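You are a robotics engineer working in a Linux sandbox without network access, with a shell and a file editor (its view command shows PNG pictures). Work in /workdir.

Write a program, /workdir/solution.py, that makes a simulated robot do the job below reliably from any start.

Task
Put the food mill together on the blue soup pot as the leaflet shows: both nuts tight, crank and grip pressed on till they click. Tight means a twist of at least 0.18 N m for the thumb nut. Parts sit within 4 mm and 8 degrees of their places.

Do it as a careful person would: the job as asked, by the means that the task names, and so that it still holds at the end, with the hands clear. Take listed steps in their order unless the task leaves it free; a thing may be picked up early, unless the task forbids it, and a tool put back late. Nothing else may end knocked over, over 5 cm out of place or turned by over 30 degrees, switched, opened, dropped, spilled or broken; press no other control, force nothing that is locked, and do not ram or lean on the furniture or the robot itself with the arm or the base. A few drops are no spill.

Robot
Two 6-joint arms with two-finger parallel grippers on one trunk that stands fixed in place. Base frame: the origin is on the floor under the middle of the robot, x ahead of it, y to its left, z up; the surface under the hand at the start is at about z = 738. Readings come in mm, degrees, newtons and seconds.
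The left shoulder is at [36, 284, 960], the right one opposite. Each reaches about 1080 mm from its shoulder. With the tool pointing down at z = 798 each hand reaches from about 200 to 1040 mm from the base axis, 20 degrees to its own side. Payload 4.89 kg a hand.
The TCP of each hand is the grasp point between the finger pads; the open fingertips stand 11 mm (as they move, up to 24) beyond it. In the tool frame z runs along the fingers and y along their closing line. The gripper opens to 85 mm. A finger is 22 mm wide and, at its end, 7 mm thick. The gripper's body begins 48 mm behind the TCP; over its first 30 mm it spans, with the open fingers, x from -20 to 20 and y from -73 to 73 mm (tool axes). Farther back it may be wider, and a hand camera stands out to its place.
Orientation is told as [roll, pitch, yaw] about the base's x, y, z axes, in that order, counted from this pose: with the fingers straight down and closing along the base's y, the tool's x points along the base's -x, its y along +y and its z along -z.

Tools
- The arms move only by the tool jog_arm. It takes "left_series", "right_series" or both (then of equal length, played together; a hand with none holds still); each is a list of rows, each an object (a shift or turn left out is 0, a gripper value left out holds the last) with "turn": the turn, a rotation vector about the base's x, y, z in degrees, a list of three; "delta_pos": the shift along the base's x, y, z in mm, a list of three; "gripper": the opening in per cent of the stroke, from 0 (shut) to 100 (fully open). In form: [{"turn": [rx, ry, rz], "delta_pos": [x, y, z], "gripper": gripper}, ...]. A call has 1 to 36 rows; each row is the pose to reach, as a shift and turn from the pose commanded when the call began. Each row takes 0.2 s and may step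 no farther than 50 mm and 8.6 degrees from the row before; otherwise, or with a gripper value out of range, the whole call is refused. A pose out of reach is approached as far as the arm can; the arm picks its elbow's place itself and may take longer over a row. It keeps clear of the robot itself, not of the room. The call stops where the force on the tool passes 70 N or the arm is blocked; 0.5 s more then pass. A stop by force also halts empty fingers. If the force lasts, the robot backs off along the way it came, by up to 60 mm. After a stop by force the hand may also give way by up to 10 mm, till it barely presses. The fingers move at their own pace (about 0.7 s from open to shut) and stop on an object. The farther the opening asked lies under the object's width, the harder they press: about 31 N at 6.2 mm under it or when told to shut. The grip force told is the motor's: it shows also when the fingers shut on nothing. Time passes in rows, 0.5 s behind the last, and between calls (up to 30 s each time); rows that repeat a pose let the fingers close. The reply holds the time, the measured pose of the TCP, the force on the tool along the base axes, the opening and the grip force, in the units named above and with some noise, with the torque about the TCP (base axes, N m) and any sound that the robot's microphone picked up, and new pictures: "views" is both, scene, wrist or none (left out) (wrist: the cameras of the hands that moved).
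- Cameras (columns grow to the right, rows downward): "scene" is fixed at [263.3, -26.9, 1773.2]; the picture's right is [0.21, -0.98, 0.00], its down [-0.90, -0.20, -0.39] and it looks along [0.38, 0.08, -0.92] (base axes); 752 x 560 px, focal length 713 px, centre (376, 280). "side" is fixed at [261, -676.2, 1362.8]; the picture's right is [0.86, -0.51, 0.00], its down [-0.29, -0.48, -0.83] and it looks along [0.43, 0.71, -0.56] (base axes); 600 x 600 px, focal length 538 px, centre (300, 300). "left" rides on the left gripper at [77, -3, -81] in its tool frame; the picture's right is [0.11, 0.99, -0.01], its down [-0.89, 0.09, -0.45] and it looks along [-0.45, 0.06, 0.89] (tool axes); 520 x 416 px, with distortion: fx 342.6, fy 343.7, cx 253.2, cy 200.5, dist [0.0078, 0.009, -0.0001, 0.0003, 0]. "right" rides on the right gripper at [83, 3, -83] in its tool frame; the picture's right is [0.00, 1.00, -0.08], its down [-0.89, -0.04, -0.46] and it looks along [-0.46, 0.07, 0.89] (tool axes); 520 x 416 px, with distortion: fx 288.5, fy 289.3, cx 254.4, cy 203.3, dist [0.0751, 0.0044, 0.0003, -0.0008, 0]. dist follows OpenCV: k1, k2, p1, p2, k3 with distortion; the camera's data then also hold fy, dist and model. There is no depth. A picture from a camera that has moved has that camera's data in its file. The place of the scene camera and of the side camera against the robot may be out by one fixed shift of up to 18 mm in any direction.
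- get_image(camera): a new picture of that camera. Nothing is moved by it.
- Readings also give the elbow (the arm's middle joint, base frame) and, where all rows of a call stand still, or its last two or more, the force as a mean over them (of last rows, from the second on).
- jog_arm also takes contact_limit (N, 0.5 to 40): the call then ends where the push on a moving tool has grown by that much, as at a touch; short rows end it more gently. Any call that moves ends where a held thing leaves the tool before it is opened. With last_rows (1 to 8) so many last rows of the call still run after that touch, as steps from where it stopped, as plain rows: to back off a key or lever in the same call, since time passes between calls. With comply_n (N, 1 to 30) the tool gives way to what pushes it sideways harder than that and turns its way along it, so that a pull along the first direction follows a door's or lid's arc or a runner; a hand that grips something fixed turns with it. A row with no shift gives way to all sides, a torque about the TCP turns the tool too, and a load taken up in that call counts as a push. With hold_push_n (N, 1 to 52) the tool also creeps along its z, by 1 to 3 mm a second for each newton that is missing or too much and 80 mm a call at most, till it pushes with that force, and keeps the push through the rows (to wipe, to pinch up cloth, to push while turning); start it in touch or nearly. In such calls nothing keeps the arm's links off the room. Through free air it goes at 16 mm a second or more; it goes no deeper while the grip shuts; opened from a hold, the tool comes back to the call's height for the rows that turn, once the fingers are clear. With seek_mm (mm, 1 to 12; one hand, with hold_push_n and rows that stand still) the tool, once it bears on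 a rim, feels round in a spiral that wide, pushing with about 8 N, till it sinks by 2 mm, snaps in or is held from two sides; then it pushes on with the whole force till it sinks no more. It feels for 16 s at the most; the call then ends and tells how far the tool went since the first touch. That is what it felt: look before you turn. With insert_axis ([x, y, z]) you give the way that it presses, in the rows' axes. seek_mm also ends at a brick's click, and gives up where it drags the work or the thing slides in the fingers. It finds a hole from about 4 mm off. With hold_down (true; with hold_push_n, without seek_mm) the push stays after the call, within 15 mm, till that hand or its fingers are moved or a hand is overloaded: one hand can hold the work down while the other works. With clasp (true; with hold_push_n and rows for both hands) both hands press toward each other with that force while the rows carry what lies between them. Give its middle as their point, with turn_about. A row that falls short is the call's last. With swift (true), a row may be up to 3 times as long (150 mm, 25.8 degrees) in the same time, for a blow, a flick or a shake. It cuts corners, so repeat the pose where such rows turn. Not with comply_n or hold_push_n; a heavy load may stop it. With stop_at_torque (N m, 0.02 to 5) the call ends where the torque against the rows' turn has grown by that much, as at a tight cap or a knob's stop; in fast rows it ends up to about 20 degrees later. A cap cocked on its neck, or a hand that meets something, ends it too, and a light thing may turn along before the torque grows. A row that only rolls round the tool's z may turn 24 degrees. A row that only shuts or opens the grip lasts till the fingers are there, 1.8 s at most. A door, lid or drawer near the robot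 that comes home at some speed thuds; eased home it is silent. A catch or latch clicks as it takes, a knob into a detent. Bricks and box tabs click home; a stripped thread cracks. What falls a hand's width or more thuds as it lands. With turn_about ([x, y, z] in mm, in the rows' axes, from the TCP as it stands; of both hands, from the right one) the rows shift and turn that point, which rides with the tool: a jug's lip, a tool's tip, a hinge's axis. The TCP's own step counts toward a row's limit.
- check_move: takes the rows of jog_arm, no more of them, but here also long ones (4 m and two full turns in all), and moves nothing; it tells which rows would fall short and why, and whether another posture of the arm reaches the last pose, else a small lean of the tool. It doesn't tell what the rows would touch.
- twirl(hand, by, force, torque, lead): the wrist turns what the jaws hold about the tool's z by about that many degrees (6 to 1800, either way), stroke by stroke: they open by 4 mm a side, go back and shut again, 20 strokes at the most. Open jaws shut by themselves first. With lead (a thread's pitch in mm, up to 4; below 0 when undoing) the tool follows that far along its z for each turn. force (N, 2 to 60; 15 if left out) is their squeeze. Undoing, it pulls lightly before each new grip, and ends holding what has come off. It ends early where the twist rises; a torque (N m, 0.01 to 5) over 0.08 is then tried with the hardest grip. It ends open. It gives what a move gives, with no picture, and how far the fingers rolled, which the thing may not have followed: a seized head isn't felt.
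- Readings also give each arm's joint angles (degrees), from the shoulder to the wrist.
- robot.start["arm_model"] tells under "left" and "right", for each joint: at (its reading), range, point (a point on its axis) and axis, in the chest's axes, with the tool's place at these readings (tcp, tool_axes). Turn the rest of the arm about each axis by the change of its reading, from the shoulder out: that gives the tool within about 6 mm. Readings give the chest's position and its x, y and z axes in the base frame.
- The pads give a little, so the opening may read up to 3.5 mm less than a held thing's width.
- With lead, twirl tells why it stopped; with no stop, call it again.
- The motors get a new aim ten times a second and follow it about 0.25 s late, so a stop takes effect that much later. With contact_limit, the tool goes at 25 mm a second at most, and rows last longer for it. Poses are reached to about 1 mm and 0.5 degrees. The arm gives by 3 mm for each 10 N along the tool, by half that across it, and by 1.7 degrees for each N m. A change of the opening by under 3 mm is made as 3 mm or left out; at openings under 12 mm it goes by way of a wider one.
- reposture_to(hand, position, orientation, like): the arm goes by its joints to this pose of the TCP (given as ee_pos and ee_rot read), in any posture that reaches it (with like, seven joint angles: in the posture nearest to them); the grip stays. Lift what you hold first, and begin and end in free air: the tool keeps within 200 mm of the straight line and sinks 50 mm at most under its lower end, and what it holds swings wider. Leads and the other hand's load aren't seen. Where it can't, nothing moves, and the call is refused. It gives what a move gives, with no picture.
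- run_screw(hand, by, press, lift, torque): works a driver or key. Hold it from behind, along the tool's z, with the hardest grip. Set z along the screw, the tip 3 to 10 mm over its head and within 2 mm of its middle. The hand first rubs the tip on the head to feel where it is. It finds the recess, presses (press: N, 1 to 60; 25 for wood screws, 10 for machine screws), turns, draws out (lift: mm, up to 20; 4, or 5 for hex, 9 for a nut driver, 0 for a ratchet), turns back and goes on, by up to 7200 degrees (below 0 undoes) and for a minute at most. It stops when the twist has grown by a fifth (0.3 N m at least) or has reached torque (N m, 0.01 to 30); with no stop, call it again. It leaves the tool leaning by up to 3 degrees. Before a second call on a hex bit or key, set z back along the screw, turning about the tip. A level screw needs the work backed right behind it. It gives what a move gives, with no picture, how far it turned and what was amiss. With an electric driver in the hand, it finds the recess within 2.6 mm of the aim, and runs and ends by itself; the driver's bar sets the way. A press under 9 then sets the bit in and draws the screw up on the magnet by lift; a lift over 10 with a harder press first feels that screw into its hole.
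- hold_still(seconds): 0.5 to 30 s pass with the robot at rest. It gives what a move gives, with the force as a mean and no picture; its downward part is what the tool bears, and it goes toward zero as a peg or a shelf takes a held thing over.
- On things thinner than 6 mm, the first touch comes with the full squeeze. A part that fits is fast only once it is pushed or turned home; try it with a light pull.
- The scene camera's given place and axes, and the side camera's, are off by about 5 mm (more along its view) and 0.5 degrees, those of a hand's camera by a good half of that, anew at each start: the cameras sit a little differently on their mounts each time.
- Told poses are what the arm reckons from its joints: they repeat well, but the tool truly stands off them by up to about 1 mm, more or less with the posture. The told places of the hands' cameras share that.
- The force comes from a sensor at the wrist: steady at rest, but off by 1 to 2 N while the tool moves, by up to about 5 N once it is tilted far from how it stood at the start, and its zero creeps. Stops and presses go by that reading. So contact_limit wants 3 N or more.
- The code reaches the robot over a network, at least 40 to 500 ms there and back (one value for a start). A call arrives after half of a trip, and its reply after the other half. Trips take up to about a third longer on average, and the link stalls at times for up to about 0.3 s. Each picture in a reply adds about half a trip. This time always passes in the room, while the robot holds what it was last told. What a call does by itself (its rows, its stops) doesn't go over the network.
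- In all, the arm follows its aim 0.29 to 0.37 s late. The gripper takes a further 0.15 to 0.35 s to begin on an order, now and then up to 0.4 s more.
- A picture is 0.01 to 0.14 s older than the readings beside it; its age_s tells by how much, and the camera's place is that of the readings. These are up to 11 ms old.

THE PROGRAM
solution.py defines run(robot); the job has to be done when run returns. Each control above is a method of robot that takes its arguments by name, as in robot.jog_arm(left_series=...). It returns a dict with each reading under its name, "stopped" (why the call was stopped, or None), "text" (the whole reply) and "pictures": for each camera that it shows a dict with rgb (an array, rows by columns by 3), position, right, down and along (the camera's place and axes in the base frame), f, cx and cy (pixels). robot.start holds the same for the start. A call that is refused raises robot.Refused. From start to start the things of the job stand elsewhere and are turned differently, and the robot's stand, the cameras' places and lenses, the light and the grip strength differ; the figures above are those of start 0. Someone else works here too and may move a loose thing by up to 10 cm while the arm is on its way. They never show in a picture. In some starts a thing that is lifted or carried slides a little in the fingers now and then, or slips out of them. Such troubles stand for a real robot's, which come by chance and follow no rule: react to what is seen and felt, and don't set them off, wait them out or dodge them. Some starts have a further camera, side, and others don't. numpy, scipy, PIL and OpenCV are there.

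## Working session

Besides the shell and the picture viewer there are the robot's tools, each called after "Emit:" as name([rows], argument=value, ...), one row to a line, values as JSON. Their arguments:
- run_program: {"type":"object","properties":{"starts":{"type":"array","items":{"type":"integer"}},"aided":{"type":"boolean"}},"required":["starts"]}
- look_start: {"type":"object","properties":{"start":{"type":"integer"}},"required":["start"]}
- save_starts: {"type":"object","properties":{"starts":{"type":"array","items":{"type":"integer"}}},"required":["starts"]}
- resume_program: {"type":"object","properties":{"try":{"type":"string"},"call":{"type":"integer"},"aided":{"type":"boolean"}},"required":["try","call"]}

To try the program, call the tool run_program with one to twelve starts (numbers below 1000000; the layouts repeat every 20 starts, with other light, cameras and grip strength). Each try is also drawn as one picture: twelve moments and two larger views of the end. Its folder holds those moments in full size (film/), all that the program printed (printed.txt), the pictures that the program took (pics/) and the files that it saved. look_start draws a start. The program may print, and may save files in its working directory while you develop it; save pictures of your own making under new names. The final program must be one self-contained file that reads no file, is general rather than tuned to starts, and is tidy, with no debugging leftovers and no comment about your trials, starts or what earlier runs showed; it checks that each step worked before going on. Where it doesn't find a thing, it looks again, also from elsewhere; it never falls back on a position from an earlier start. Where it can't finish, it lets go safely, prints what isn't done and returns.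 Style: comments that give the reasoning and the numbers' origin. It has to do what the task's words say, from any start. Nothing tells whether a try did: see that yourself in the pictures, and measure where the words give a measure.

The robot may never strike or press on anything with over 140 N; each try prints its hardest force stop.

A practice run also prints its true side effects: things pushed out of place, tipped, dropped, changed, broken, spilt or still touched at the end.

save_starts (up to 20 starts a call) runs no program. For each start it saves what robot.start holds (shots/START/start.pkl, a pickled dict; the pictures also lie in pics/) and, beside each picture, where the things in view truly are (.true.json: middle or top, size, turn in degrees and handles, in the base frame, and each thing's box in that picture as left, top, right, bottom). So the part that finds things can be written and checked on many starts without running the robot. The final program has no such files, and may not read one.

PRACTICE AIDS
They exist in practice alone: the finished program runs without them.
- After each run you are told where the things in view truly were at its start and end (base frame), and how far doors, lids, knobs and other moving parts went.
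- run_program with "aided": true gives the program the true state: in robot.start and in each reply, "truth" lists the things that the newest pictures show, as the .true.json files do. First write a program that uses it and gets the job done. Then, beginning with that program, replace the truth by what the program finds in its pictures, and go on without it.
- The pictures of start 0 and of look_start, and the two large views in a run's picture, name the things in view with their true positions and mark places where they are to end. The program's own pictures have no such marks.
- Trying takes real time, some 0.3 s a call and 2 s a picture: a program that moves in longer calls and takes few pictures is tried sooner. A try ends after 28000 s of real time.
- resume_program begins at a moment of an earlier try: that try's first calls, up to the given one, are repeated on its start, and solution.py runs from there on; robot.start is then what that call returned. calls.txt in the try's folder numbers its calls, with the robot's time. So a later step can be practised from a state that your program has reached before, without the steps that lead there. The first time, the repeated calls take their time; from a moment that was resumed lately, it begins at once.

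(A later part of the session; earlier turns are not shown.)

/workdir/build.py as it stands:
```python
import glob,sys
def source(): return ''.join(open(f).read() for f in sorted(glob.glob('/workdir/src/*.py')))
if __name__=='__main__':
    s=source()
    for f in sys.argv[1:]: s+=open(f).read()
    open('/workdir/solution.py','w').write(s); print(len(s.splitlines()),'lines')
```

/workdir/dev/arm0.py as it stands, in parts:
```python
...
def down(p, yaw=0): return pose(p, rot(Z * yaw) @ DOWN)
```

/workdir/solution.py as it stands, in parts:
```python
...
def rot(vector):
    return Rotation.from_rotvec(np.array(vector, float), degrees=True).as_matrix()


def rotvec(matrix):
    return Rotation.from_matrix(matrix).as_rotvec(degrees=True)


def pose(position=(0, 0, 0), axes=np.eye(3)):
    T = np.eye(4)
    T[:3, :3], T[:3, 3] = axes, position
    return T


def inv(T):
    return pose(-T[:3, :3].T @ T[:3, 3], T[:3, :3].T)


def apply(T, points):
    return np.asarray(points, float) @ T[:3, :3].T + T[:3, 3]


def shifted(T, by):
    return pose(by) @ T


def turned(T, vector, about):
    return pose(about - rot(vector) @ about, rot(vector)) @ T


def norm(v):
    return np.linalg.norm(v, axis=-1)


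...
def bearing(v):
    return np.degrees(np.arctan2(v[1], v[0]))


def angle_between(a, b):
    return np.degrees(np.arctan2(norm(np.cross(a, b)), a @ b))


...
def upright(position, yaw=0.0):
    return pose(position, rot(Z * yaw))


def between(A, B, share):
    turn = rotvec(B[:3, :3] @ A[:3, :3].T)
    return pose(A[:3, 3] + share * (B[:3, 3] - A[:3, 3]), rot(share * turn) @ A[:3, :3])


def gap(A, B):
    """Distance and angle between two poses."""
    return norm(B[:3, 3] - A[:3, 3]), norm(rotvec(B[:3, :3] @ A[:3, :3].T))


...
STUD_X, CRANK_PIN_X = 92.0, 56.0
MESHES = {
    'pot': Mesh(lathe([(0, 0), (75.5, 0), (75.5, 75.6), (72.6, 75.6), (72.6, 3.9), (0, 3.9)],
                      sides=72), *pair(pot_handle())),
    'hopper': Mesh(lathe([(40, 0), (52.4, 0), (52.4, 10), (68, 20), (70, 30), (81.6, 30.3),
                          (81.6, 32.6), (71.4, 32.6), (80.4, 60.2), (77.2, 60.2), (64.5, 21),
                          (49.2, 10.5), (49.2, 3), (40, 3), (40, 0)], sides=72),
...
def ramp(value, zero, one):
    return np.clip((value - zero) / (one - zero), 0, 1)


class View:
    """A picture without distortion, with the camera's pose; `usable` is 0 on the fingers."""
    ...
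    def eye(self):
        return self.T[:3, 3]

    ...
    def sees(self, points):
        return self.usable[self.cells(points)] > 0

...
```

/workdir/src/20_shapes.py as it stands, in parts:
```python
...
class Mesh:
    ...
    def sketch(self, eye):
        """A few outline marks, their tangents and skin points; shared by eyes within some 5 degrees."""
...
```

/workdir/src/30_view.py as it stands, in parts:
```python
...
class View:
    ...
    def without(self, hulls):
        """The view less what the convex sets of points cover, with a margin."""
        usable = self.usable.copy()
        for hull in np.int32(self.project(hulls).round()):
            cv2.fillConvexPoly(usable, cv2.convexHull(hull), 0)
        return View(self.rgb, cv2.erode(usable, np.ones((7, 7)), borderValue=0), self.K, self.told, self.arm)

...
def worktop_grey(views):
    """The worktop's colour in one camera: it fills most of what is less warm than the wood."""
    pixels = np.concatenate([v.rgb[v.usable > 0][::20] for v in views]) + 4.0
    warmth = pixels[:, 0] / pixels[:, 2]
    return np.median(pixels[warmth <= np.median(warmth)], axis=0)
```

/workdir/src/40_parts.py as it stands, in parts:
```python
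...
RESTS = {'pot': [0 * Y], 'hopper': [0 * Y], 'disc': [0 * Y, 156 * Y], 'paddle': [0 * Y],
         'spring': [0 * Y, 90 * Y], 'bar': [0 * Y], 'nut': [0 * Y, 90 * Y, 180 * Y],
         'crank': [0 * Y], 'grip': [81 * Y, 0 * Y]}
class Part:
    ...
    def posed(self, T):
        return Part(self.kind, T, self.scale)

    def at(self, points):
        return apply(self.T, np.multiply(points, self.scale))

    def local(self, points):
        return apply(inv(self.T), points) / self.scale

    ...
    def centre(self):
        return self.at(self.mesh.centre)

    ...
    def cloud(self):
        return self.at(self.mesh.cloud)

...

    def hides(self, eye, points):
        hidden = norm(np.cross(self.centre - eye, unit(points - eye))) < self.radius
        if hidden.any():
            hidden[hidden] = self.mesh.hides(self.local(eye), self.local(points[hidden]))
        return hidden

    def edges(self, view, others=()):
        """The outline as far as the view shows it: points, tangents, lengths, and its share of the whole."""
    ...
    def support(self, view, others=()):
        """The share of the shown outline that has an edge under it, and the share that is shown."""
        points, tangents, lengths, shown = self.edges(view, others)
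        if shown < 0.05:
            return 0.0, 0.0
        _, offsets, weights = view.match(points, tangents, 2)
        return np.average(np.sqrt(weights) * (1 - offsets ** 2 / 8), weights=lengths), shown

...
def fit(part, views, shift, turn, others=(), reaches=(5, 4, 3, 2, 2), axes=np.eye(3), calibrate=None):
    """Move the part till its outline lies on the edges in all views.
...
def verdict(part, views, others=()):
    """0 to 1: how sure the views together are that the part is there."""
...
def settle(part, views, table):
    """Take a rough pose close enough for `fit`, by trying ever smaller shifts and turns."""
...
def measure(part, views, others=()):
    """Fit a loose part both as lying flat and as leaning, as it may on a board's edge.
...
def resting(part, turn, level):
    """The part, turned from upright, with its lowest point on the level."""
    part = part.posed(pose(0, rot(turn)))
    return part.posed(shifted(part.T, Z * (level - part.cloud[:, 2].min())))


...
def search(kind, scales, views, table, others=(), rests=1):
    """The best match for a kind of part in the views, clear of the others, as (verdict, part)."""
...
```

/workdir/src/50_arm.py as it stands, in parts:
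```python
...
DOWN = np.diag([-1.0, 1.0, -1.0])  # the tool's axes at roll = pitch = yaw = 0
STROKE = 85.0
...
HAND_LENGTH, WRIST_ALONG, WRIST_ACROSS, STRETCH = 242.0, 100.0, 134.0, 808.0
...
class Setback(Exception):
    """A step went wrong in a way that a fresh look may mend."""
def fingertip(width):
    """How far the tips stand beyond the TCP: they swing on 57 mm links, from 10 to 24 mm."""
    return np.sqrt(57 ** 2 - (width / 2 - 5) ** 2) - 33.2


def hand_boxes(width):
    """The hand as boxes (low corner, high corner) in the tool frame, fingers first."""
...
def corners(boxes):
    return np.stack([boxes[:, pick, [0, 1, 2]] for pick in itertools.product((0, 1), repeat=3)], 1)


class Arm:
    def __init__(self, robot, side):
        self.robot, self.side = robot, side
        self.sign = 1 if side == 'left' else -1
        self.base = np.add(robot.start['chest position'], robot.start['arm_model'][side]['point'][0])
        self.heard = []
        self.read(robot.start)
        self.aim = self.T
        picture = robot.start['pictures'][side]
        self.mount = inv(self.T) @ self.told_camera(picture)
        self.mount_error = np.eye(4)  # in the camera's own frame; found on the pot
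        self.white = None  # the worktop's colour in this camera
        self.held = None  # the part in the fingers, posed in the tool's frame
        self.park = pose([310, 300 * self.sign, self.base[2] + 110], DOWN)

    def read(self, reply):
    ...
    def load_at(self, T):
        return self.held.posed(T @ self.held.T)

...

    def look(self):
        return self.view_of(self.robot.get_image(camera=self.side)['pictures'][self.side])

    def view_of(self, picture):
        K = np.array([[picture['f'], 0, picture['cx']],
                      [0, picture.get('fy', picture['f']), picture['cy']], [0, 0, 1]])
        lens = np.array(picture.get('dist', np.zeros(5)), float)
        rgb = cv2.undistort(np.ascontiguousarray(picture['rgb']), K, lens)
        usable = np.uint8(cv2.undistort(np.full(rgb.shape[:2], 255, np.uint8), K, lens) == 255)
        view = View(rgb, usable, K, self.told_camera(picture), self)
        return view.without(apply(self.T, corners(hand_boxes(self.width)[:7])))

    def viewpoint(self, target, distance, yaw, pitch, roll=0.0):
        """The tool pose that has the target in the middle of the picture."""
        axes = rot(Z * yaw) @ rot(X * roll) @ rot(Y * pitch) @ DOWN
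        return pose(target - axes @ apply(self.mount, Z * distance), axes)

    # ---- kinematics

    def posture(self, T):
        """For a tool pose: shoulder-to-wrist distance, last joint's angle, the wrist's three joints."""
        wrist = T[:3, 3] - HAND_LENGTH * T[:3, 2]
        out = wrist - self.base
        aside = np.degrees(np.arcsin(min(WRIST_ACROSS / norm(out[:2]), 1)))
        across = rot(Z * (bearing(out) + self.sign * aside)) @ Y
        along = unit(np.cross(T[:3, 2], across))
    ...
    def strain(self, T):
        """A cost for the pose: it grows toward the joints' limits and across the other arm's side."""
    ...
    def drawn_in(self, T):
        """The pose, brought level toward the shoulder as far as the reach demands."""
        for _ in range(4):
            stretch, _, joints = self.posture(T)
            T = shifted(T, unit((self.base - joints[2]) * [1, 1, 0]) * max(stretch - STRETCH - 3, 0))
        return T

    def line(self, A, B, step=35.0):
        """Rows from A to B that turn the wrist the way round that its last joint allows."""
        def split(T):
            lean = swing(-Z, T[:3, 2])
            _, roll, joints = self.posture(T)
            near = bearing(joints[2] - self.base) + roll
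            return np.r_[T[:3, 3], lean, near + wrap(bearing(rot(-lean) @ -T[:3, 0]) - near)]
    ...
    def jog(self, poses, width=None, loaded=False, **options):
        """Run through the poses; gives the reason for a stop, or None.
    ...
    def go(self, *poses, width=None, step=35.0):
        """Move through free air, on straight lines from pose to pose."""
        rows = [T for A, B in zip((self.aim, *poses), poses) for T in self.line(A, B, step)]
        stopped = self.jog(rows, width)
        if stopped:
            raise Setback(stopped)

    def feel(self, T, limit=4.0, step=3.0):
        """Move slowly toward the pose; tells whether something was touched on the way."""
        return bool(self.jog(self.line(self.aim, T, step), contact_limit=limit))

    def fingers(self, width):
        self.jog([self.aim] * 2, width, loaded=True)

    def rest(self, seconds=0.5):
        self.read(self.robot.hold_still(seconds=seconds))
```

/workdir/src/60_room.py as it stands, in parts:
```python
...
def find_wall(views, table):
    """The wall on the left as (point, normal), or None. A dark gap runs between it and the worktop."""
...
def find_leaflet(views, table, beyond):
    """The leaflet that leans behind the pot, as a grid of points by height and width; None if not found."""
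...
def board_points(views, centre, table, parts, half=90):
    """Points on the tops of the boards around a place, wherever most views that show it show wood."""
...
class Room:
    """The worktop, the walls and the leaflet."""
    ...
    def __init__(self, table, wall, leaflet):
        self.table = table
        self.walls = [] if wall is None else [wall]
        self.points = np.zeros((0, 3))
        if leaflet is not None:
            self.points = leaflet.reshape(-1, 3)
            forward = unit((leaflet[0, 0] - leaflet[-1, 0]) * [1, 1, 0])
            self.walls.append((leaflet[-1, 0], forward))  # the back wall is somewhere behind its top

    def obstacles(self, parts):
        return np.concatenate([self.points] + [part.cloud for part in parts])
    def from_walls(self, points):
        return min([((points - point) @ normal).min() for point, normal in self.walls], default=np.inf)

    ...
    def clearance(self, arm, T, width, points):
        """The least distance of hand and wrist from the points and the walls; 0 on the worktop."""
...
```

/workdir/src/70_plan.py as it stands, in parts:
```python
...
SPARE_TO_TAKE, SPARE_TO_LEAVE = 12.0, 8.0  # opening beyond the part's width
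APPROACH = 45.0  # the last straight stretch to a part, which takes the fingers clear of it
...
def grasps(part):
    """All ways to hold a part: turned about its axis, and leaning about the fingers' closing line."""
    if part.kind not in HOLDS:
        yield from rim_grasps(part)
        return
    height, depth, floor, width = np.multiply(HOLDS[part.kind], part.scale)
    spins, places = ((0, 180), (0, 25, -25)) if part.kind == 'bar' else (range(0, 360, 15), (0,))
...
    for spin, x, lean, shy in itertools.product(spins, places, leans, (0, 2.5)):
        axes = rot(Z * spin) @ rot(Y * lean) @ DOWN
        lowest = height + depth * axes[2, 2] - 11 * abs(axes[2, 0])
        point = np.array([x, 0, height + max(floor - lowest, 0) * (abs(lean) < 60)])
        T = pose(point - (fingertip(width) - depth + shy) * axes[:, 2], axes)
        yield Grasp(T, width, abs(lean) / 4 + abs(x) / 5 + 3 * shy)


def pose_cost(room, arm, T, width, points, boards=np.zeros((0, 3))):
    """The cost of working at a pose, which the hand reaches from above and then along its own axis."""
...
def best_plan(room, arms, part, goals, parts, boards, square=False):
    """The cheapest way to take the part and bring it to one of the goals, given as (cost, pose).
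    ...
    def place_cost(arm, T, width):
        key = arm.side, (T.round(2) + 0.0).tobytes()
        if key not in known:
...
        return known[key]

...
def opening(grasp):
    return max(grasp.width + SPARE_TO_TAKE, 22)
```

```bash
cd /workdir && python3 - <<'E'
s=open('/workdir/src/70_plan.py').read()
s=s.replace('''    most = 51 if part.tilt < 85 else 141
    leans = [lean for lean in range(-140, 141, 10) if abs(lean) < most]
''','''    leans = [lean for lean in range(-140, 141, 10) if abs(lean) <= max(50, part.tilt + 10)]
''')
s=s.replace('''            known[key] = pose_cost(room, arm, T, width + SPARE_TO_LEAVE, without_part)
''','''            slant = angle_between((T @ arm.mount)[:3, 2], -Z)  # a camera aims best from above
            known[key] = pose_cost(room, arm, T, width + SPARE_TO_LEAVE, without_part) + 12 * ramp(slant, 40, 90)
''')
open('/workdir/src/70_plan.py','w').write(s)
s=open('/workdir/src/50_arm.py').read()
s=s.replace('''    def look(self):
        return self.view_of(self.robot.get_image(camera=self.side)['pictures'][self.side])
''','''    def look(self):
        self.view = self.view_of(self.robot.get_image(camera=self.side)['pictures'][self.side])
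        if self.held:
            self.remeasure_held()
        return self.view

    def remeasure_held(self):
        """Find how the part sits in the fingers now, and blank it out of the view.

        Between the pads it can only slide, or swivel about their closing line; the hopper also sags.
        One picture tells distance poorly, so a slide is believed only where it fits clearly better.
        """
        part, views, axes = self.load_at(self.T), [self.view], self.T[:3, :3]
        sag = 5 if part.kind == 'hopper' else 0.5
        fits = (fit(part, views, (0.7, 0.5, 0.15), (sag, 3, 1), axes=axes),
                fit(part, views, (4, 0.5, 4), (sag, 10, 1), reaches=(14, 10, 7, 5, 3, 2, 2), axes=axes))
        stayed, slid = (p.support(self.view)[0] for p in fits)
        part = fits[int(slid > stayed + 0.06)]
        self.held.T = inv(self.T) @ part.T
        self.view = self.view.without(part.at(part.mesh.faces))

    def preview(self, T):
        """The last view, carried to a tool pose: it tells what would be in sight from there."""
        return View(None, self.view.usable, self.view.K, T @ self.mount, self)
''')
s=s.replace("        self.park = pose(","        self.view = self.view_of(picture)\n        self.park = pose(")
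s=s.replace('''    def fingers(self, width):
        self.jog([self.aim] * 2, width, loaded=True)
''','''    def fingers(self, width):
        self.jog([self.aim] * 3, width, loaded=True)

    def twirl(self, **options):
        stopped = self.read(self.robot.twirl(hand=self.side, **options))
        self.aim = self.T
        return stopped
''')
open('/workdir/src/50_arm.py','w').write(s)
E
cat > src/80_bench.py <<'E'


# --------------------------------------------------------------------------
# The bench: keeping track of where everything is, and moving among it
# --------------------------------------------------------------------------

TABLE_GUESS = 738.0  # as the task tells it, good to a centimetre; the pot gives the true height
SURE, LIKELY = 0.55, 0.45  # true parts get verdicts from 0.6 up, look-alikes in one picture up to 0.5


class Bench:
    def __init__(self, robot):
        self.arms = [Arm(robot, 'left'), Arm(robot, 'right')]
        self.room = Room(TABLE_GUESS, None, None)
        self.built, self.loose = [], []  # the mill from the pot up, and the parts still lying about
        self.overviews = []

    @property
    def parts(self):
        return self.built + self.loose

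    @property
    def ring(self):
        """The pot, or the hopper once it is on: the mill's place is read from its wide rim."""
        return self.built[:2][-1]

    def others(self, part):
        return [p for p in self.parts if p is not part]

    # ---- moving about

    def use(self, arm):
        """Park the other arm, so that this one has the bench to itself."""
        for other in self.arms:
            if other is not arm and gap(other.T, other.park)[0] > 5:
                self.travel(other, other.park)
        return arm

    def nearer_arm(self, point):
        return self.use(min(self.arms, key=lambda arm: norm(point - arm.base)))

    def above(self, arm, T):
        """The pose, raised till hand and load are over the tallest part, wherever that may have been put."""
        ceiling = max([p.cloud[:, 2].max() for p in self.parts] + [self.room.table + 100]) + 15
        lowest = apply(T, corners(hand_boxes(arm.width)))[..., 2].min()
        if arm.held:
            lowest = min(lowest, arm.load_at(T).cloud[:, 2].min())
        return shifted(T, Z * max(ceiling - lowest, 0))

    def free_room(self, arm, T, points):
        least = self.room.clearance(arm, T, arm.width, points)
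        if arm.held:
            load = arm.load_at(T).cloud[::10]
            least = min(least, self.room.from_walls(load), self.room.leaflet.query(load)[0].min())
        return least

    def travel(self, arm, T, width=None):
        """Up, across and down. Where the straight way is tight, the hand turns nearer the robot."""
        A, B = self.above(arm, arm.aim), self.above(arm, T)
        points, routes = self.room.obstacles(self.parts), []
        middle = between(A, B, 0.5)[:3, 3] * [1, 0.7, 1]
        for spot in (None, middle + [-70, 0, 20], middle + [-140, 0, 60]):
            stops = [A, B] if spot is None else [A, pose(spot, A[:3, :3]), pose(spot, B[:3, :3]), B]
            rows = [arm.drawn_in(self.above(arm, R)) for leg in zip(stops, stops[1:]) for R in arm.line(*leg)]
            room = [self.free_room(arm, R, points) for R in [A] + rows]
            routes.append((min(room), rows))
            if min(room) >= min(15, room[0] - 1, room[-1] - 1):
                break
        arm.go(A, *max(routes, key=lambda route: route[0])[1], T, width=width, step=45)

    # ---- looking

    def look_from(self, arm, choices, points, blockers, count=1):
        """Views of the points from the best of the choices, (cost, pose) each; a second is 35 degrees off the first."""
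        obstacles, target, rated = self.room.obstacles(self.parts), points.mean(0), []
        for cost, T in choices:
            cost += arm.strain(T) + gap(arm.T, T)[1] / 40
            if cost < np.inf:
                view = arm.preview(T)
                shown = view.sees(points)
                for part in blockers:
                    shown &= ~part.hides(view.eye, points)
                rated.append((cost + 40 * (1 - shown.mean()), T, view.eye - target))
        views = []
        for _ in range(count):
            def total(choice):
                return choice[0] + sum(max(35 - angle_between(choice[2], v.eye - target), 0) for v in views)
            T = next((T for _, T, _ in sorted(rated, key=total) if self.free_room(arm, T, obstacles) > 15), None)
            if T is None:
                raise Setback('there is no room to look')
            self.travel(arm, T)
            views.append(arm.look())
        return views

    def look_at(self, arm, points, distance, blockers, count=1, low=False):
        """Look with an empty hand; only where things have just been seen may it go `low` among them."""
        target, choices = points.mean(0), []
        heading = bearing(target - arm.base)
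        for more, yaw, pitch, roll in itertools.product((0, 50, 120), (0, -45, 45, -90, 90), (10, -10, -30),
                                                        (-20, 0, 20)):
            T = arm.viewpoint(target, distance + more, heading + yaw, pitch, roll)
            if T[2, 3] < self.room.table + 360:
                choices.append((more / 8 - pitch / 8, T if low else self.above(arm, T)))
        return self.look_from(arm, choices, points, blockers, count)

    def look_past_load(self, arm, T, part):
        """Two views of a part of the mill with the hand turned as it will be at T.

        What error is left in the camera's seat is then the same for the part and for the load.
        """
        choices = [(norm(np.array([x, y])) / 12, self.above(arm, shifted(T, [x, y, 0])))
                   for x, y in itertools.product(range(-120, 121, 30), repeat=2)]
        return self.look_from(arm, choices, part.sample(), self.others(part), 2)

    def move(self, part, T):
        """Note a new pose; the whole mill goes along with its ring."""
        change = T @ inv(part.T)
        for p in self.built if part is self.ring else [part]:
            p.T = change @ p.T

    def follow(self, part, views, shift=(3, 3, 0.1), turn=(0.05, 0.05, 2)):
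        """Refit a part in new views; False if they show that it is no longer there."""
        others = self.others(part)
        if sum(part.edges(v, others)[3] for v in views) < (0.15 if part is self.ring else 0.5):
            return True
        found = fit(part, views, shift, turn, others, (7, 5, 3, 2, 2))
        shares, shown = np.transpose([found.support(v, others) for v in views])
        if shares @ shown <= LIKELY * shown.sum():
            return False
        self.move(part, found.T)
        return True

    def hunt(self, kind, others, level, near=None, views=()):
        """Search the views, then look around `near`, then all over the bench, till the part is seen."""
        pot = self.built[0]
        places = [np.array([pot.T[0, 3] + x, y, level]) for x in (-220, -60, 100, 240) for y in range(-480, 481, 192)]
        if near is None:
            places.sort(key=lambda p: sum(v.sees(p) for v in self.overviews) - p[0] / 1000)
        else:
            around = [near + 70 * rot(Z * yaw)[0] for yaw in (60, 180, 300)]
            places = [near] + around + sorted(places, key=lambda p: norm(p - near))
        while True:
            for rests in {1, len(RESTS[kind])}:
                mark, part = search(kind, [pot.scale], views, level, others, rests)
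                if mark > LIKELY:
                    yield part
            if not places:
                raise Setback(f'the {kind} is nowhere to be seen')
            place = places.pop(0)
            try:
                views = self.look_at(self.nearer_arm(place), place[None], 320, others)
            except Setback:
                views = []

    def find_mill(self, views=()):
        """The pot has been moved, with whatever is on it."""
        ring = self.ring
        found = next(self.hunt(ring.kind, self.loose, ring.T[2, 3] - 5, ring.centre, views))
        self.move(ring, upright([*found.T[:2, 3], ring.T[2, 3]], bearing(found.T[:3, 0])))

    def check_around(self, place, views, shift):
        """Make sure that the parts near a place are still where they were."""
        for part in [self.ring] + self.loose:
            if norm(part.centre - place) < part.radius + 220 and not self.follow(part, views, shift):
                if part is self.ring:
                    self.find_mill(views)
                    continue
                mark, found = search(part.kind, [part.scale], views, self.room.table, self.others(part))
                if mark > SURE:
                    part.T = found.T

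    def inspect(self, part):
        """Measure a loose part from close by. Gives the views, or None if it is not there."""
        arm, others = self.nearer_arm(part.centre), self.others(part)
        views = self.look_at(arm, part.sample(), 135 + part.radius, others, 2, low=True)
        found = max((measure(p, views, others) for p in (part, settle(part, views, self.room.table))),
                    key=lambda result: result[0])[1]
        if min(verdict(found, [view], others) for view in views) < 0.3 or verdict(found, views, others) < SURE:
            return None
        part.T = found.T
        return views

    def locate(self, part):
        """Find a loose part where it was or wherever it has got to; gives the boards' points around it."""
        place, others = part.centre, self.others(part)
        wide = self.look_at(self.nearer_arm(place), part.sample(), 300, others)
        self.check_around(place, wide, (3, 3, 0.1))
        views = self.inspect(part)
        sightings = self.hunt(part.kind, others, self.room.table, place)
        while not views:
            part.T = next(sightings).T
            views = self.inspect(part)
        for other in self.loose:
            if other is not part and norm(other.centre - part.centre) < other.radius + part.radius + 50:
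                self.follow(other, views + wide, 3)
        return board_points(views + wide, part.centre, self.room.table, self.parts)

    # ---- the first look round

    def sweep(self, arm, stations):
        """Views from 340 over the worktop, above everything on it; a station is (x, y outward, roll outward)."""
        views = []
        for x, y, roll in stations:
            axes = rot(X * roll * arm.sign) @ rot(Y * 12) @ DOWN
            arm.go(pose([x, y * arm.sign, self.room.table + 340] - axes @ arm.mount[:3, 3], axes), width=STROKE)
            views.append(arm.look())
        return views

    def find_pot(self, views):
        for x in (600, 780, 420, None):
            mark, pot = search('pot', (0.94, 0.98, 1.02), views, self.room.table - 5)
            if mark > SURE:
                return pot.posed(upright(pot.T[:3, 3], bearing(pot.T[:3, 0])))
            if x is None:
                raise Setback('the pot is nowhere to be seen')
            views = [view for arm in self.arms for view in self.sweep(self.use(arm), [(x, 200, 0), (x, 30, 0)])]

    def calibrate(self, arm, pot):
        """Find how the camera sits on its hand, and the kit's scale, from seven views round the pot."""
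        for _ in range(3):
            rim, views = pot.at([0, 0, 70]), []
            for distance, yaw, pitch, roll in ((230, 0, 20, 0), (330, 0, -25, 0), (230, -85, 0, 20),
                                               (230, -85, -15, -10), (210, 0, -10, 0), (230, 85, -15, 10),
                                               (230, 85, 10, -20)):
                self.travel(arm, arm.viewpoint(rim, distance, bearing(rim - arm.base) + yaw, pitch, roll))
                views.append(arm.look())
            pot = fit(pot, views, 10, (0.1, 0.1, 10), reaches=(16, 12, 9, 6, 4, 3, 2, 2), calibrate=arm)
            if min(pot.support(view)[0] for view in views) > SURE:
                return pot, views
            arm.mount_error = np.eye(4)  # the views disagree: the pot was moved meanwhile
            pot = self.find_pot(views[-2:])
        raise Setback('the views of the pot do not agree')

    def survey(self, kinds):
        left, right = self.arms
        for arm in self.arms:
            arm.go(arm.park, width=STROKE)
        for arm in (right, left):
            views = self.sweep(self.use(arm), [(490, 280, 14), (700, 270, 14), (700, 90, 0), (490, 90, 0)])
            arm.white = worktop_grey(views)
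            self.overviews += views
        first, views = self.calibrate(left, self.find_pot(self.overviews))
        wall = (find_wall(self.overviews[4:], first.T[2, 3])
                or find_wall(self.sweep(left, [(550, 300, 35)]), first.T[2, 3]))
        pot, more = self.calibrate(self.use(right), first)
        # The cameras' figures for scale and height err independently, so their mean is better.
        pot.scale, pot.T[2, 3] = (pot.scale + first.scale) / 2, (pot.T[2, 3] + first.T[2, 3]) / 2
        table = pot.T[2, 3]
        self.room = Room(table, wall, find_leaflet(self.overviews + views + more, table, pot.T[0, 3] + 60))
        self.built = [pot.posed(upright(pot.T[:3, 3], bearing(pot.T[:3, 0])))]

        missing = []
        for kind in sorted(kinds, key=lambda k: -MESHES[k].radius):  # large ones first: they explain most edges
            mark, part = search(kind, [pot.scale], self.overviews, table, self.parts)
            if mark > SURE:
                self.loose.append(part)
            else:
                missing.append(kind)
        for kind in missing:
            for part in self.hunt(kind, self.parts, table):
                self.loose.append(part)
                if self.inspect(part):
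                    break
                self.loose.remove(part)
E
cat > src/90_job.py <<'E'


# --------------------------------------------------------------------------
# The job
# --------------------------------------------------------------------------

ORDER = ('hopper', 'disc', 'paddle', 'spring', 'bar', 'nut', 'nut', 'crank', 'grip')  # the leaflet's steps
ANY_YAW = range(0, 360, 15)

# A part goes onto its host at `mouth` (host's frame), and its foot ends `depth` below that.
# It stays `proud` of that till it is screwed or pressed. The yaws count from the ring, as
# the leaflet's view from above has them: ears over the pot's handles, crank along the bar.
Seat = namedtuple('Seat', 'host mouth depth proud yaws')
SEATS = {'hopper': Seat('pot', (0, 0, 76), 31, 0, (0, 180)),
         'disc': Seat('hopper', (0, 0, 10.5), 7.5, 0, ANY_YAW),
         'paddle': Seat('disc', (0, 0, 20.6), 17.7, 0, (0, 180)),
         'spring': Seat('paddle', (0, 0, 86.2), 60, 0, ANY_YAW),
         'bar': Seat('hopper', (0, 0, 92), 32, 0, (0, 180)),
         'nut': Seat('hopper', (STUD_X, 0, 78.4), 8.4, 6.3, ANY_YAW),
         'crank': Seat('paddle', (0, 0, 86.2), 12.2, 1.1, (0,)),
         'grip': Seat('crank', (CRANK_PIN_X, 0, 25.5), 17.3, 2.7, ANY_YAW)}

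TIGHT, TWIST_AIM = 0.18, 0.25  # N m: what the task asks, and that with a margin for the sensor's noise
PITCH = 1.0  # of the studs' M6 thread
HARDEST_PRESS = 55.0  # N: push fits take up to 45


class Job(Bench):
    def __init__(self, robot):
        super().__init__(robot)
        self.done = 0  # steps of ORDER

    def host(self, kind):
        return next(part for part in self.built if part.kind == SEATS[kind].host)

    def seats(self, kind):
        """The poses in which a part of this kind would be home."""
        seat, host = SEATS[kind], self.host(kind)
        mouths = [host.at(seat.mouth)]
        if kind == 'nut':
            mouths.append(host.at(np.multiply(seat.mouth, [-1, 1, 1])))
            mouths = [m for m in mouths if not any(p.kind == 'nut' and norm(p.centre - m) < 30 for p in self.built)]
        yaw = bearing(self.ring.T[:3, 0])
        return [upright(m - Z * seat.depth * host.scale, yaw + turn) for m in mouths for turn in seat.yaws]

    def goals(self, part):
        """The seats with a cost each: the hopper's handle should not come to hang over a loose part."""
        def cost(T):
            handle = part.posed(T).at([0, -125, 0])
            return sum(15 * ramp(norm((p.centre - handle)[:2]), 110, 50) for p in self.loose if p is not part)
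        return [(cost(T) if part.kind == 'hopper' else 0, T) for T in self.seats(part.kind)]

    # ---- taking and leaving

    def close_on(self, arm, part, grasp):
        """Shut the fingers on a part, after a last look to see that it has not been moved."""
        self.travel(self.use(arm), part.T @ grasp.T @ pose(-APPROACH * Z), opening(grasp))
        before = part.centre
        if not self.follow(part, [arm.look()], (1.5, 1.5, 0.1), 0.2) or norm(part.centre - before) > 3:
            raise Setback(f'the {part.kind} has been moved')
        T = part.T @ grasp.T
        arm.go(T @ pose(-(APPROACH - 8) * Z))
        if arm.feel(T, 5) and gap(arm.T, T)[0] > 2:
            raise Setback(f'the fingers met something on their way to the {part.kind}')
        arm.fingers(0)
        if abs(arm.width - grasp.width) > (2 if grasp.width < 5 else 4):
            raise Setback(f'the fingers shut to {arm.width:.0f} mm, which is not the {part.kind}')

    def take(self, arm, part, grasp):
        self.close_on(arm, part, grasp)
        # The pads centre and square the part; along them it stays where it was seen.
        missed = (inv(part.T @ grasp.T) @ arm.T)[:3, 3] * [1, 0, 1]
        self.loose.remove(part)
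        part.T, arm.held, arm.taken_at = inv(grasp.T @ pose(missed)), part, arm.T
        arm.go(shifted(arm.aim, 25 * Z), step=5)
        arm.look()

    def let_go(self, arm):
        """Open a little, for there may be no room for more, and draw the fingers off."""
        if arm.held:
            part, arm.held = arm.held, None
            part.T = arm.T @ part.T
            self.loose.append(part)
        arm.fingers(max(arm.width + SPARE_TO_LEAVE, 16))
        arm.go(arm.aim @ pose(-20 * Z), step=5)
        arm.go(self.above(arm, arm.aim), step=15)

    def put_down(self, arm, T):
        """Bring the tool to a pose at which the load stands on something, and leave it there."""
        self.travel(arm, shifted(T, 20 * Z))
        arm.feel(shifted(T, -2 * Z), 3.5, 1.5)
        self.let_go(arm)

    def free_spots(self, part):
        """Bare places on the worktop in front of the pot, those that both arms reach well first."""
        taken = np.concatenate([self.room.obstacles(self.others(part)),
                                board_points(self.overviews, (550, 0), self.room.table, self.built[:1], 270)])
        front = min(p.centre[0] for p in self.parts) - 130  # the worktop's edge is 60 or more beyond that
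        spots = np.mgrid[max(front, 400):720:20, -160:161:20].reshape(2, -1).T
        room = cKDTree(taken[:, :2]).query(spots)[0] - part.radius
        order = np.argsort(norm(spots - [520, 0]) - 5 * np.minimum(room, 80))
        return [spot for spot, free in zip(spots[order], room[order]) if free > 20]

    def relay(self, part, boards):
        """No one grasp brings the part to its seat: lay it down where, and as, the next grasp can.

        Failing that, lay it nearer to upright.
        """
        others, fallback = self.others(part), None
        for spot, turn in itertools.product(self.free_spots(part)[:40:20], sorted(RESTS[part.kind], key=norm)):
            lying = resting(part, turn, self.room.table)
            poses = [upright([*spot, 0], yaw) @ shifted(lying.T, lying.centre * [-1, -1, 0]) for yaw in ANY_YAW]
            for group in [[T] for T in poses[::3]] if turn.any() else [poses]:
                plan = best_plan(self.room, self.arms, part, [(0, T) for T in group], self.parts, boards)
                if not plan:
                    continue
                there = part.posed(group[plan.goal])
                if best_plan(self.room, self.arms, there, self.goals(part), others + [there], boards[:0],
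                             part.kind == 'nut'):
                    return plan, there.T
                if not fallback and there.tilt < part.tilt - 30:
                    fallback = plan, there.T
        if not fallback:
            raise Setback(f'no hand can get at the {part.kind}')
        return fallback

    def draw_nearer(self):
        """Slide the pot toward the robot if no arm could turn a nut on the far stud, with 8 mm to spare."""
        pot = self.built[0]
        over_studs = pot.at([(x, 0, 125) for x in (-STUD_X, STUD_X)]) + 30 * Z

        def reached(point):
            return any(arm.strain(pose(point, DOWN)) < np.inf for arm in self.arms)
        way = next((d for d in range(0, 200, 4) if all(reached(p - d * X) for p in over_studs)), 0)
        if not way:
            return
        ring = self.ring
        self.check_around(ring.centre, self.look_at(self.nearer_arm(ring.centre), ring.sample(), 260, []), (3, 3, 0.1))
        shift = -(way + 8) * X
        plan = best_plan(self.room, self.arms, ring, [(0, shifted(ring.T, shift))], self.loose + [ring], np.zeros((0, 3)))
        if not plan:
            raise Setback('the pot is out of reach')
        self.close_on(plan.arm, ring, plan.grasp)
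        start = plan.arm.T
        plan.arm.feel(shifted(plan.arm.aim, shift), 20, 2)
        self.move(ring, shifted(ring.T, (plan.arm.T - start)[:3, 3] * [1, 1, 0]))
        self.let_go(plan.arm)
        plan.arm.fingers(STROKE)

    # ---- putting a part on the mill

    def sight_mill(self, kind, views, shift):
        """Refit the mill, and the part's own host, which has some play in it."""
        if not self.follow(self.ring, views, shift, (0.05, 0.05, 2)):
            return False
        host = self.host(kind)
        if host is not self.ring:
            self.follow(host, views, np.minimum(shift, 1.5), (0.5, 0.5, 5) if len(views) > 1 else 0.2)
        return True

    def insert(self, arm, goal):
        """Aim the held part by sight and lower it by touch, till it rests where it should."""
        part, seat = arm.held, SEATS[arm.held.kind]
        way_in = Z * (seat.depth - seat.proud) * part.scale

        def home():
            return shifted(self.seats(part.kind)[goal] @ inv(part.T), Z * seat.proud * part.scale)

        def short_by():
            return (arm.T @ part.T - home() @ part.T)[2, 3]

        slack = 4.5 if part.kind == 'hopper' else 1.3 if part.kind == 'nut' else 2.2
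        for _ in range(4):
            if arm.strain(home()) == np.inf and arm.posture(home())[0] > STRETCH + 3:
                raise Setback(f'the seat of the {part.kind} has got out of reach')
            views = self.look_past_load(arm, home(), self.host(part.kind))
            if not self.sight_mill(part.kind, views, (4, 4, 0.2)):
                mark, found = search(self.ring.kind, [part.scale], views, self.ring.T[2, 3] - 5, self.loose)
                if mark < LIKELY:
                    raise Setback('the pot has been moved')
                self.move(self.ring, upright([*found.T[:2, 3], self.ring.T[2, 3]], bearing(found.T[:3, 0])))
                continue
            self.travel(arm, shifted(home(), way_in + 10 * Z))
            if not self.sight_mill(part.kind, [arm.look()], (0.5, 0.5, 0.05)):
                continue
            if part.kind == 'bar':  # it meets the shaft first, and draws that upright before the studs come
                shaft = self.built[3].at(SEATS['spring'].mouth)
                lean = (shaft - self.seats('bar')[goal][:3, 3]) * [1, 1, 0]
                arm.go(shifted(home(), lean + way_in + 4 * Z), step=3)
                if not arm.feel(shifted(home(), lean + way_in - 5 * Z), 4, 1.5):
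                    arm.feel(shifted(home(), way_in - 10 * Z), 4, 1.5)
            else:
                arm.go(shifted(home(), way_in + 4 * Z), step=3)
            touched = arm.feel(shifted(home(), -3 * Z), 5 if part.kind == 'hopper' else 4, 1.5)
            if short_by() > slack and part.kind != 'nut':
                arm.jog([arm.aim] * 4, hold_push_n=6, seek_mm=3, insert_axis=[0, 0, -1])
            if short_by() < slack and touched:
                return
            arm.go(shifted(arm.aim, way_in + 10 * Z), step=4)
        raise Setback(f'the {part.kind} does not go onto its seat')

    def confirm(self, arm, part):
        """See that the part sits on the mill; it then counts as built."""
        others = self.others(part)
        arm.fingers(STROKE)
        views = self.look_at(arm, part.sample(), 170 + part.radius / 2, others, 2)
        if not self.follow(self.ring, views):
            self.find_mill(views)
        home = min(self.seats(part.kind), key=lambda T: sum(gap(T, part.T)))
        found = fit(part.posed(home), views, (2, 2, 1), (1, 1, 5), others, (7, 5, 3, 2, 2))
        shares, shown = np.transpose([found.support(v, others) for v in views])
        if shares @ shown <= LIKELY * shown.sum() or gap(found.T, home)[0] > 3.5 or found.tilt > 4:
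            raise Setback(f'the {part.kind} does not sit in its place')
        part.T = found.T
        self.loose.remove(part)
        self.built.append(part)

    def screw_on(self, arm):
        """Start the held nut with most of a turn under light pressure, twirl it down, and tighten it."""
        nut = arm.held
        axis = (arm.T @ nut.T)[:3, 3]
        start = arm.T[2, 3]
        arm.jog([turned(arm.aim, -Z * a, axis) for a in np.arange(8, 145, 8)], hold_push_n=4)
        print('  started', arm.T[2, 3] - start, arm.force, arm.torque)
        arm.held = None
        self.loose.append(nut)
        nut.T = min(self.seats('nut'), key=lambda T: norm(T[:3, 3] - axis))
        arm.fingers(arm.width + SPARE_TO_LEAVE)
        axes = rot(Z * bearing(axis - arm.base)) @ DOWN
        for turns in range(12):
            sunk = min((turns + 0.4) * PITCH, SEATS['nut'].proud * nut.scale)
            arm.go(pose([*axis[:2], start - sunk], axes))
            if arm.twirl(by=360, lead=PITCH, torque=0.08):
                break
        else:
            raise Setback('the nut does not run down')
        arm.go(pose([*axis[:2], start - SEATS['nut'].proud * nut.scale], axes))
        arm.rest()
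        zero = arm.torque[2]
        arm.fingers(0)
        twist = 0.0
        for _ in range(40):
            arm.jog([turned(arm.aim, -2 * Z, axis)] * 3, loaded=True)
            twist = max(twist, arm.torque[2] - zero)
            print('%.2f' % (arm.torque[2] - zero), end=' ')
            if twist > TWIST_AIM:
                break
        print('turns', turns)
        self.let_go(arm)
        if twist < TIGHT:
            raise Setback('the nut is not tight')

    def press_home(self, arm, part):
        """Press on top of the part with shut fingers till it clicks. The arm gives 3 mm to 10 N."""
        arm.fingers(0)
        top = part.at([0, 0, 19.6 if part.kind == 'crank' else 40.2])
        T = pose(top + Z * fingertip(0), rot(Z * bearing(top - arm.base)) @ DOWN)
        self.travel(arm, shifted(T, 8 * Z))
        arm.rest()
        zero = arm.force[2]
        arm.feel(shifted(T, -4 * Z), 4, 1.5)
        for _ in range(20):
            if 'snap' in arm.heard or arm.force[2] - zero > HARDEST_PRESS:
                break
            arm.jog([shifted(arm.aim, -2 * Z)] * 3, loaded=True)
            print('%.0f' % (arm.force[2] - zero), end=' ')
        print(arm.heard)
        arm.go(shifted(T, 20 * Z), step=6)
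        if 'snap' not in arm.heard:
            raise Setback(f'the {part.kind} did not click')

    def mount(self, kind):
        part = next(p for p in self.loose[::-1] if p.kind == kind)
        if kind in ('hopper', 'nut'):
            self.draw_nearer()
        for _ in range(4):
            boards = self.locate(part)
            plan = best_plan(self.room, self.arms, part, self.goals(part), self.parts, boards, kind == 'nut')
            if plan:
                break
            plan, spot = self.relay(part, boards)
            self.take(plan.arm, part, plan.grasp)
            self.put_down(plan.arm, spot @ inv(part.T))
            plan.arm.fingers(STROKE)
        else:
            raise Setback(f'the {kind} cannot be brought upright')
        arm = plan.arm
        self.take(arm, part, plan.grasp)
        arm.heard.clear()
        self.insert(arm, plan.goal)
        if kind == 'nut':
            self.screw_on(arm)
        else:
            self.let_go(arm)
        if kind in ('crank', 'grip'):
            self.press_home(arm, part)
        self.confirm(arm, part)

    def clear_hands(self):
        """After a setback: put back what is held, and leave both hands open and raised."""
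        for arm in self.arms:
            if arm.held and arm.width > 1.5:
                self.put_down(arm, arm.taken_at)
            elif arm.width < STROKE - 5:
                self.let_go(arm)
            arm.fingers(STROKE)

    def run(self):
        self.survey(ORDER)
        for kind in ORDER:
            for attempts_left in range(3, -1, -1):
                try:
                    self.mount(kind)
                    break
                except Setback as setback:
                    if not attempts_left:
                        raise
                    print(f'Trying again: {setback}.')
                    self.clear_hands()
            self.done += 1
            print(f'The {kind} is on.')


def run(robot):
    job = Job(robot)
    try:
        job.run()
    except (Setback, robot.Refused) as trouble:
        print(f'Giving up: {trouble}. Not done: {", ".join(ORDER[job.done:])}.')
        job.clear_hands()
    for arm in job.arms:
        job.travel(arm, arm.park)
E
python3 - <<'E'
s=open('/workdir/src/40_parts.py').read()
s=s.replace('''    def hides(self, eye, points):
        hidden = norm(''','''    def sample(self):
        """A few points of the part's upper side, to judge how much of it a camera would see."""
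        return self.at(self.mesh.sketch(self.local(self.centre + 400 * Z))[0][::2])

    def hides(self, eye, points):
        hidden = norm(''')
open('/workdir/src/40_parts.py','w').write(s)
s=open('/workdir/src/60_room.py').read()
s=s.replace('''behind its top
''','''behind its top
        self.leaflet = cKDTree(self.points)
''')
open('/workdir/src/60_room.py','w').write(s)
s=open('/workdir/src/50_arm.py').read()
s=s.replace("posed in the tool's frame\n","posed in the tool's frame\n        self.taken_at = None  # the tool's pose when it took that part\n")
open('/workdir/src/50_arm.py','w').write(s)
E
cat > dev/debug.py <<'E'


# ---------------- development hooks (not part of the final program)
import time as _time, pickle as _pickle, builtins as _b, traceback as _tb
np.set_printoptions(precision=1, suppress=True, linewidth=200)
_LOG = open('log.txt', 'w'); _S = dict(calls=0, t=0, depth=0, truth=[], job=None, views=[], states={})
def _log(*a, end='\n'):
    _LOG.write('%s%s' % (' '.join(map(str, a)), end)); _LOG.flush()
def print(*a, **k):
    _log(*a, **k)
    if str(a[0]).startswith(('Try', 'Giv', 'Not', 'SUM')): _b.print(*a, **k)
class _Robot:
    def __init__(s, r): s.r = r; s.start = r.start; s.Refused = r.Refused
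    def __getattr__(s, n):
        def call(**k):
            _S['calls'] += 1
            o = getattr(s.r, n)(**k); _S['t'] = o.get('time_s', 0); _S['truth'] = o.get('truth', [])
            opts = {a: b for a, b in k.items() if not a.endswith('series') and a not in ('camera', 'seconds')}
            side = k.get('hand') or ('left' if 'left_series' in k else 'right')
            if opts or o['stopped'] or o.get('heard'):
                _log('      #%d %s %s -> %s %s pos %s F %s w %.1f' % (_S['calls'], n, opts, (o['stopped'] or '')[:70], o.get('heard') or '', o[side + '_ee_pos'], o[side + '_ft_force'], o[side + '_width']),
                     {a: b for a, b in o.items() if not a.startswith(('left', 'right', 'chest')) and a not in ('text', 'pictures', 'stopped', 'time_s', 'truth', 'heard')} or '')
            return o
        return call
def _d(p): return '%s%s y%.1f t%.1f' % (p.kind, p.T[:3, 3], bearing(p.T[:3, 0]), p.tilt) if p else None
def _wrap(cls, name, before=None, after=None):
    f = getattr(cls, name) if cls else globals()[name]
    def g(*a, **k):
        pre = before(*a, **k) if before else None
        r = f(*a, **k)
        if after: after(r, pre, *a, **k)
        return r
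    setattr(cls, name, g) if cls else globals().__setitem__(name, g)
def _state(job):
    return dict(built=[(p.kind, p.T, p.scale) for p in job.built], loose=[(p.kind, p.T, p.scale) for p in job.loose], done=job.done,
                room=(job.room.table, job.room.walls, job.room.points), arms=[dict(mount=a.mount, mount_error=a.mount_error, white=a.white, aim=a.aim, taken_at=a.taken_at, held=a.held and (a.held.kind, a.held.T, a.held.scale)) for a in job.arms])
def _step(name):
    def b(job, *a, **k):
        _log('%s #%d t=%.0f cpu=%.0f' % (name.upper(), _S['calls'], _S['t'], _time.process_time()), *[_d(x) if isinstance(x, Part) else x.side if isinstance(x, Arm) else x for x in a if isinstance(x, (Part, Arm, str))])
        _S['states'][_S['calls']] = _state(job)
    return b
for _n in 'mount calibrate locate relay take insert screw_on press_home confirm clear_hands find_mill put_down tighten final_check'.split():
    if hasattr(Job, _n): _wrap(Job, _n, _step(_n))
def _looked(v, pre, arm):
    v.call = _S['calls']; job = _S['job']
    _S['views'].append(dict(call=v.call, side=arm.side, png=cv2.imencode('.png', np.dstack([v.rgb, v.usable]))[1], K=v.K, told=v.told, tool=arm.T, width=arm.width, state=_state(job), truth=_S['truth']))
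_wrap(Arm, 'look', None, _looked)
def _held(r, pre, arm):
    T0, v = pre; p = arm.load_at(arm.T)
    _log('    held #%d %s shift %s turn %s sup %.2f/%.2f' % (_S['calls'], p.kind, arm.held.centre - arm.held.posed(T0).centre, rotvec(arm.held.T[:3, :3] @ T0[:3, :3].T), *p.support(v)))
_wrap(Arm, 'remeasure_held', lambda arm: (arm.held.T, arm.view), _held)
def _fol(r, T0, job, part, views, *a, **k):
    sup = [part.support(v, job.others(part)) for v in views]
    if not r or part in job.built or len(views) == 1 and norm(views[0].eye - part.centre) < 200:
        _log('    follow #%d %s %s d %s %s' % (_S['calls'], part.kind, r, part.T[:3, 3] - T0[:3, 3], rotvec(part.T[:3, :3] @ T0[:3, :3].T)), *['%.2f/%.2f' % s for s in sup])
_wrap(Job, 'follow', lambda job, part, *a, **k: part.T, _fol)
_wrap(Job, 'inspect', None, lambda r, pre, job, part: _log('    inspect', _d(part), r and '%.2f' % verdict(part, r, job.others(part))))
_wrap(Job, 'confirm', None, lambda r, pre, job, arm, part: _log('    built', _d(part), 'in pot', _d(part.posed(inv(job.built[0].T) @ part.T))))
_wrap(Job, 'calibrate', None, lambda r, pre, job, arm, pot: _log('    calib', _d(r[0]), 's %.4f' % r[0].scale, arm.mount_error[:3, 3], '%.2f' % min(r[0].support(v)[0] for v in r[1])))
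_wrap(None, 'search', None, lambda r, pre, kind, s, views, *a, **k: _log('    search', kind, len(views), '%.2f' % r[0], _d(r[1])))
_wrap(None, 'best_plan', None, lambda r, pre, *a, **k: _log('    plan', r and '%s cost %.0f lean %.0f' % (r.arm.side, r.cost, angle_between(r.grasp.T[:3, 2], -Z))))
_wrap(Job, '__init__', lambda job, r: _S.__setitem__('job', job))
_run = run
def run(robot):
    try: _run(_Robot(robot))
    except Exception:
        _log(_tb.format_exc()); raise
    finally:
        _pickle.dump(dict(views=_S['views'], states=_S['states'], start={k: v for k, v in robot.start.items()}), open('views.pkl', 'wb'))
        print('SUM done %d calls %d pics %d cpu %.0f' % (_S['job'].done, _S['calls'], len(_S['views']), _time.process_time()))
E
python3 build.py dev/debug.py && python3 -c "import ast;ast.parse(open('solution.py').read())"; python3 -m pyflakes solution.py 2>&1 | head
```

```text
1697 lines
python3.13: No module named pyflakes
```

Emit:
run_program(starts=[9], aided=true)

```text
start 9: the program ran to its end; ended at 1220 s after 386 calls; force stops 0; side effects: none; picture: runs/011_start9/film.png
truly, at the start (base frame, mm): blue soup pot middle [674.0, -8.0, 776.0], turned 14.0 degrees; mill hopper middle [752.0, 278.0, 787.0], turned 136.0 degrees; sieve disc middle [713.0, -192.0, 758.0], turned -89.0 degrees; mill paddle middle [790.0, -346.0, 791.0], turned -14.0 degrees; mill spring middle [580.0, 323.0, 761.0], turned -76.0 degrees; bridge bar middle [611.0, -248.0, 753.0], turned -68.0 degrees; thumb nut middle [575.0, -301.0, 755.0], turned -55.0 degrees; thumb nut middle [552.0, -358.0, 755.0], turned 94.0 degrees; mill crank middle [532.0, -171.0, 760.0], turned -68.0 degrees; red crank grip middle [559.0, 200.0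, 761.0], turned -133.0 degrees; beech board middle [721.0, 269.0, 743.0], turned -99.0 degrees; cherry board middle [646.0, -238.0, 743.0], turned -87.0 degrees
truly, at the end (base frame, mm): blue soup pot middle [674.0, -9.0, 776.0], turned 14.0 degrees; mill hopper middle [669.0, 25.0, 824.0], turned -172.0 degrees; sieve disc middle [674.0, -6.0, 798.0], turned -80.0 degrees; mill paddle middle [674.0, -6.0, 834.0], turned 13.0 degrees; mill spring middle [674.0, -6.0, 830.0], turned -97.0 degrees; bridge bar middle [673.0, -6.0, 850.0], turned 8.0 degrees; thumb nut middle [766.0, 7.0, 862.0], turned -78.0 degrees; thumb nut middle [582.0, -20.0, 862.0], turned 82.0 degrees; mill crank middle [648.0, -11.0, 877.0], turned -170.0 degrees; red crank grip middle [619.0, -16.0, 894.0], turned 156.0 degrees
SUM done 9 calls 386 pics 112 cpu 56
```

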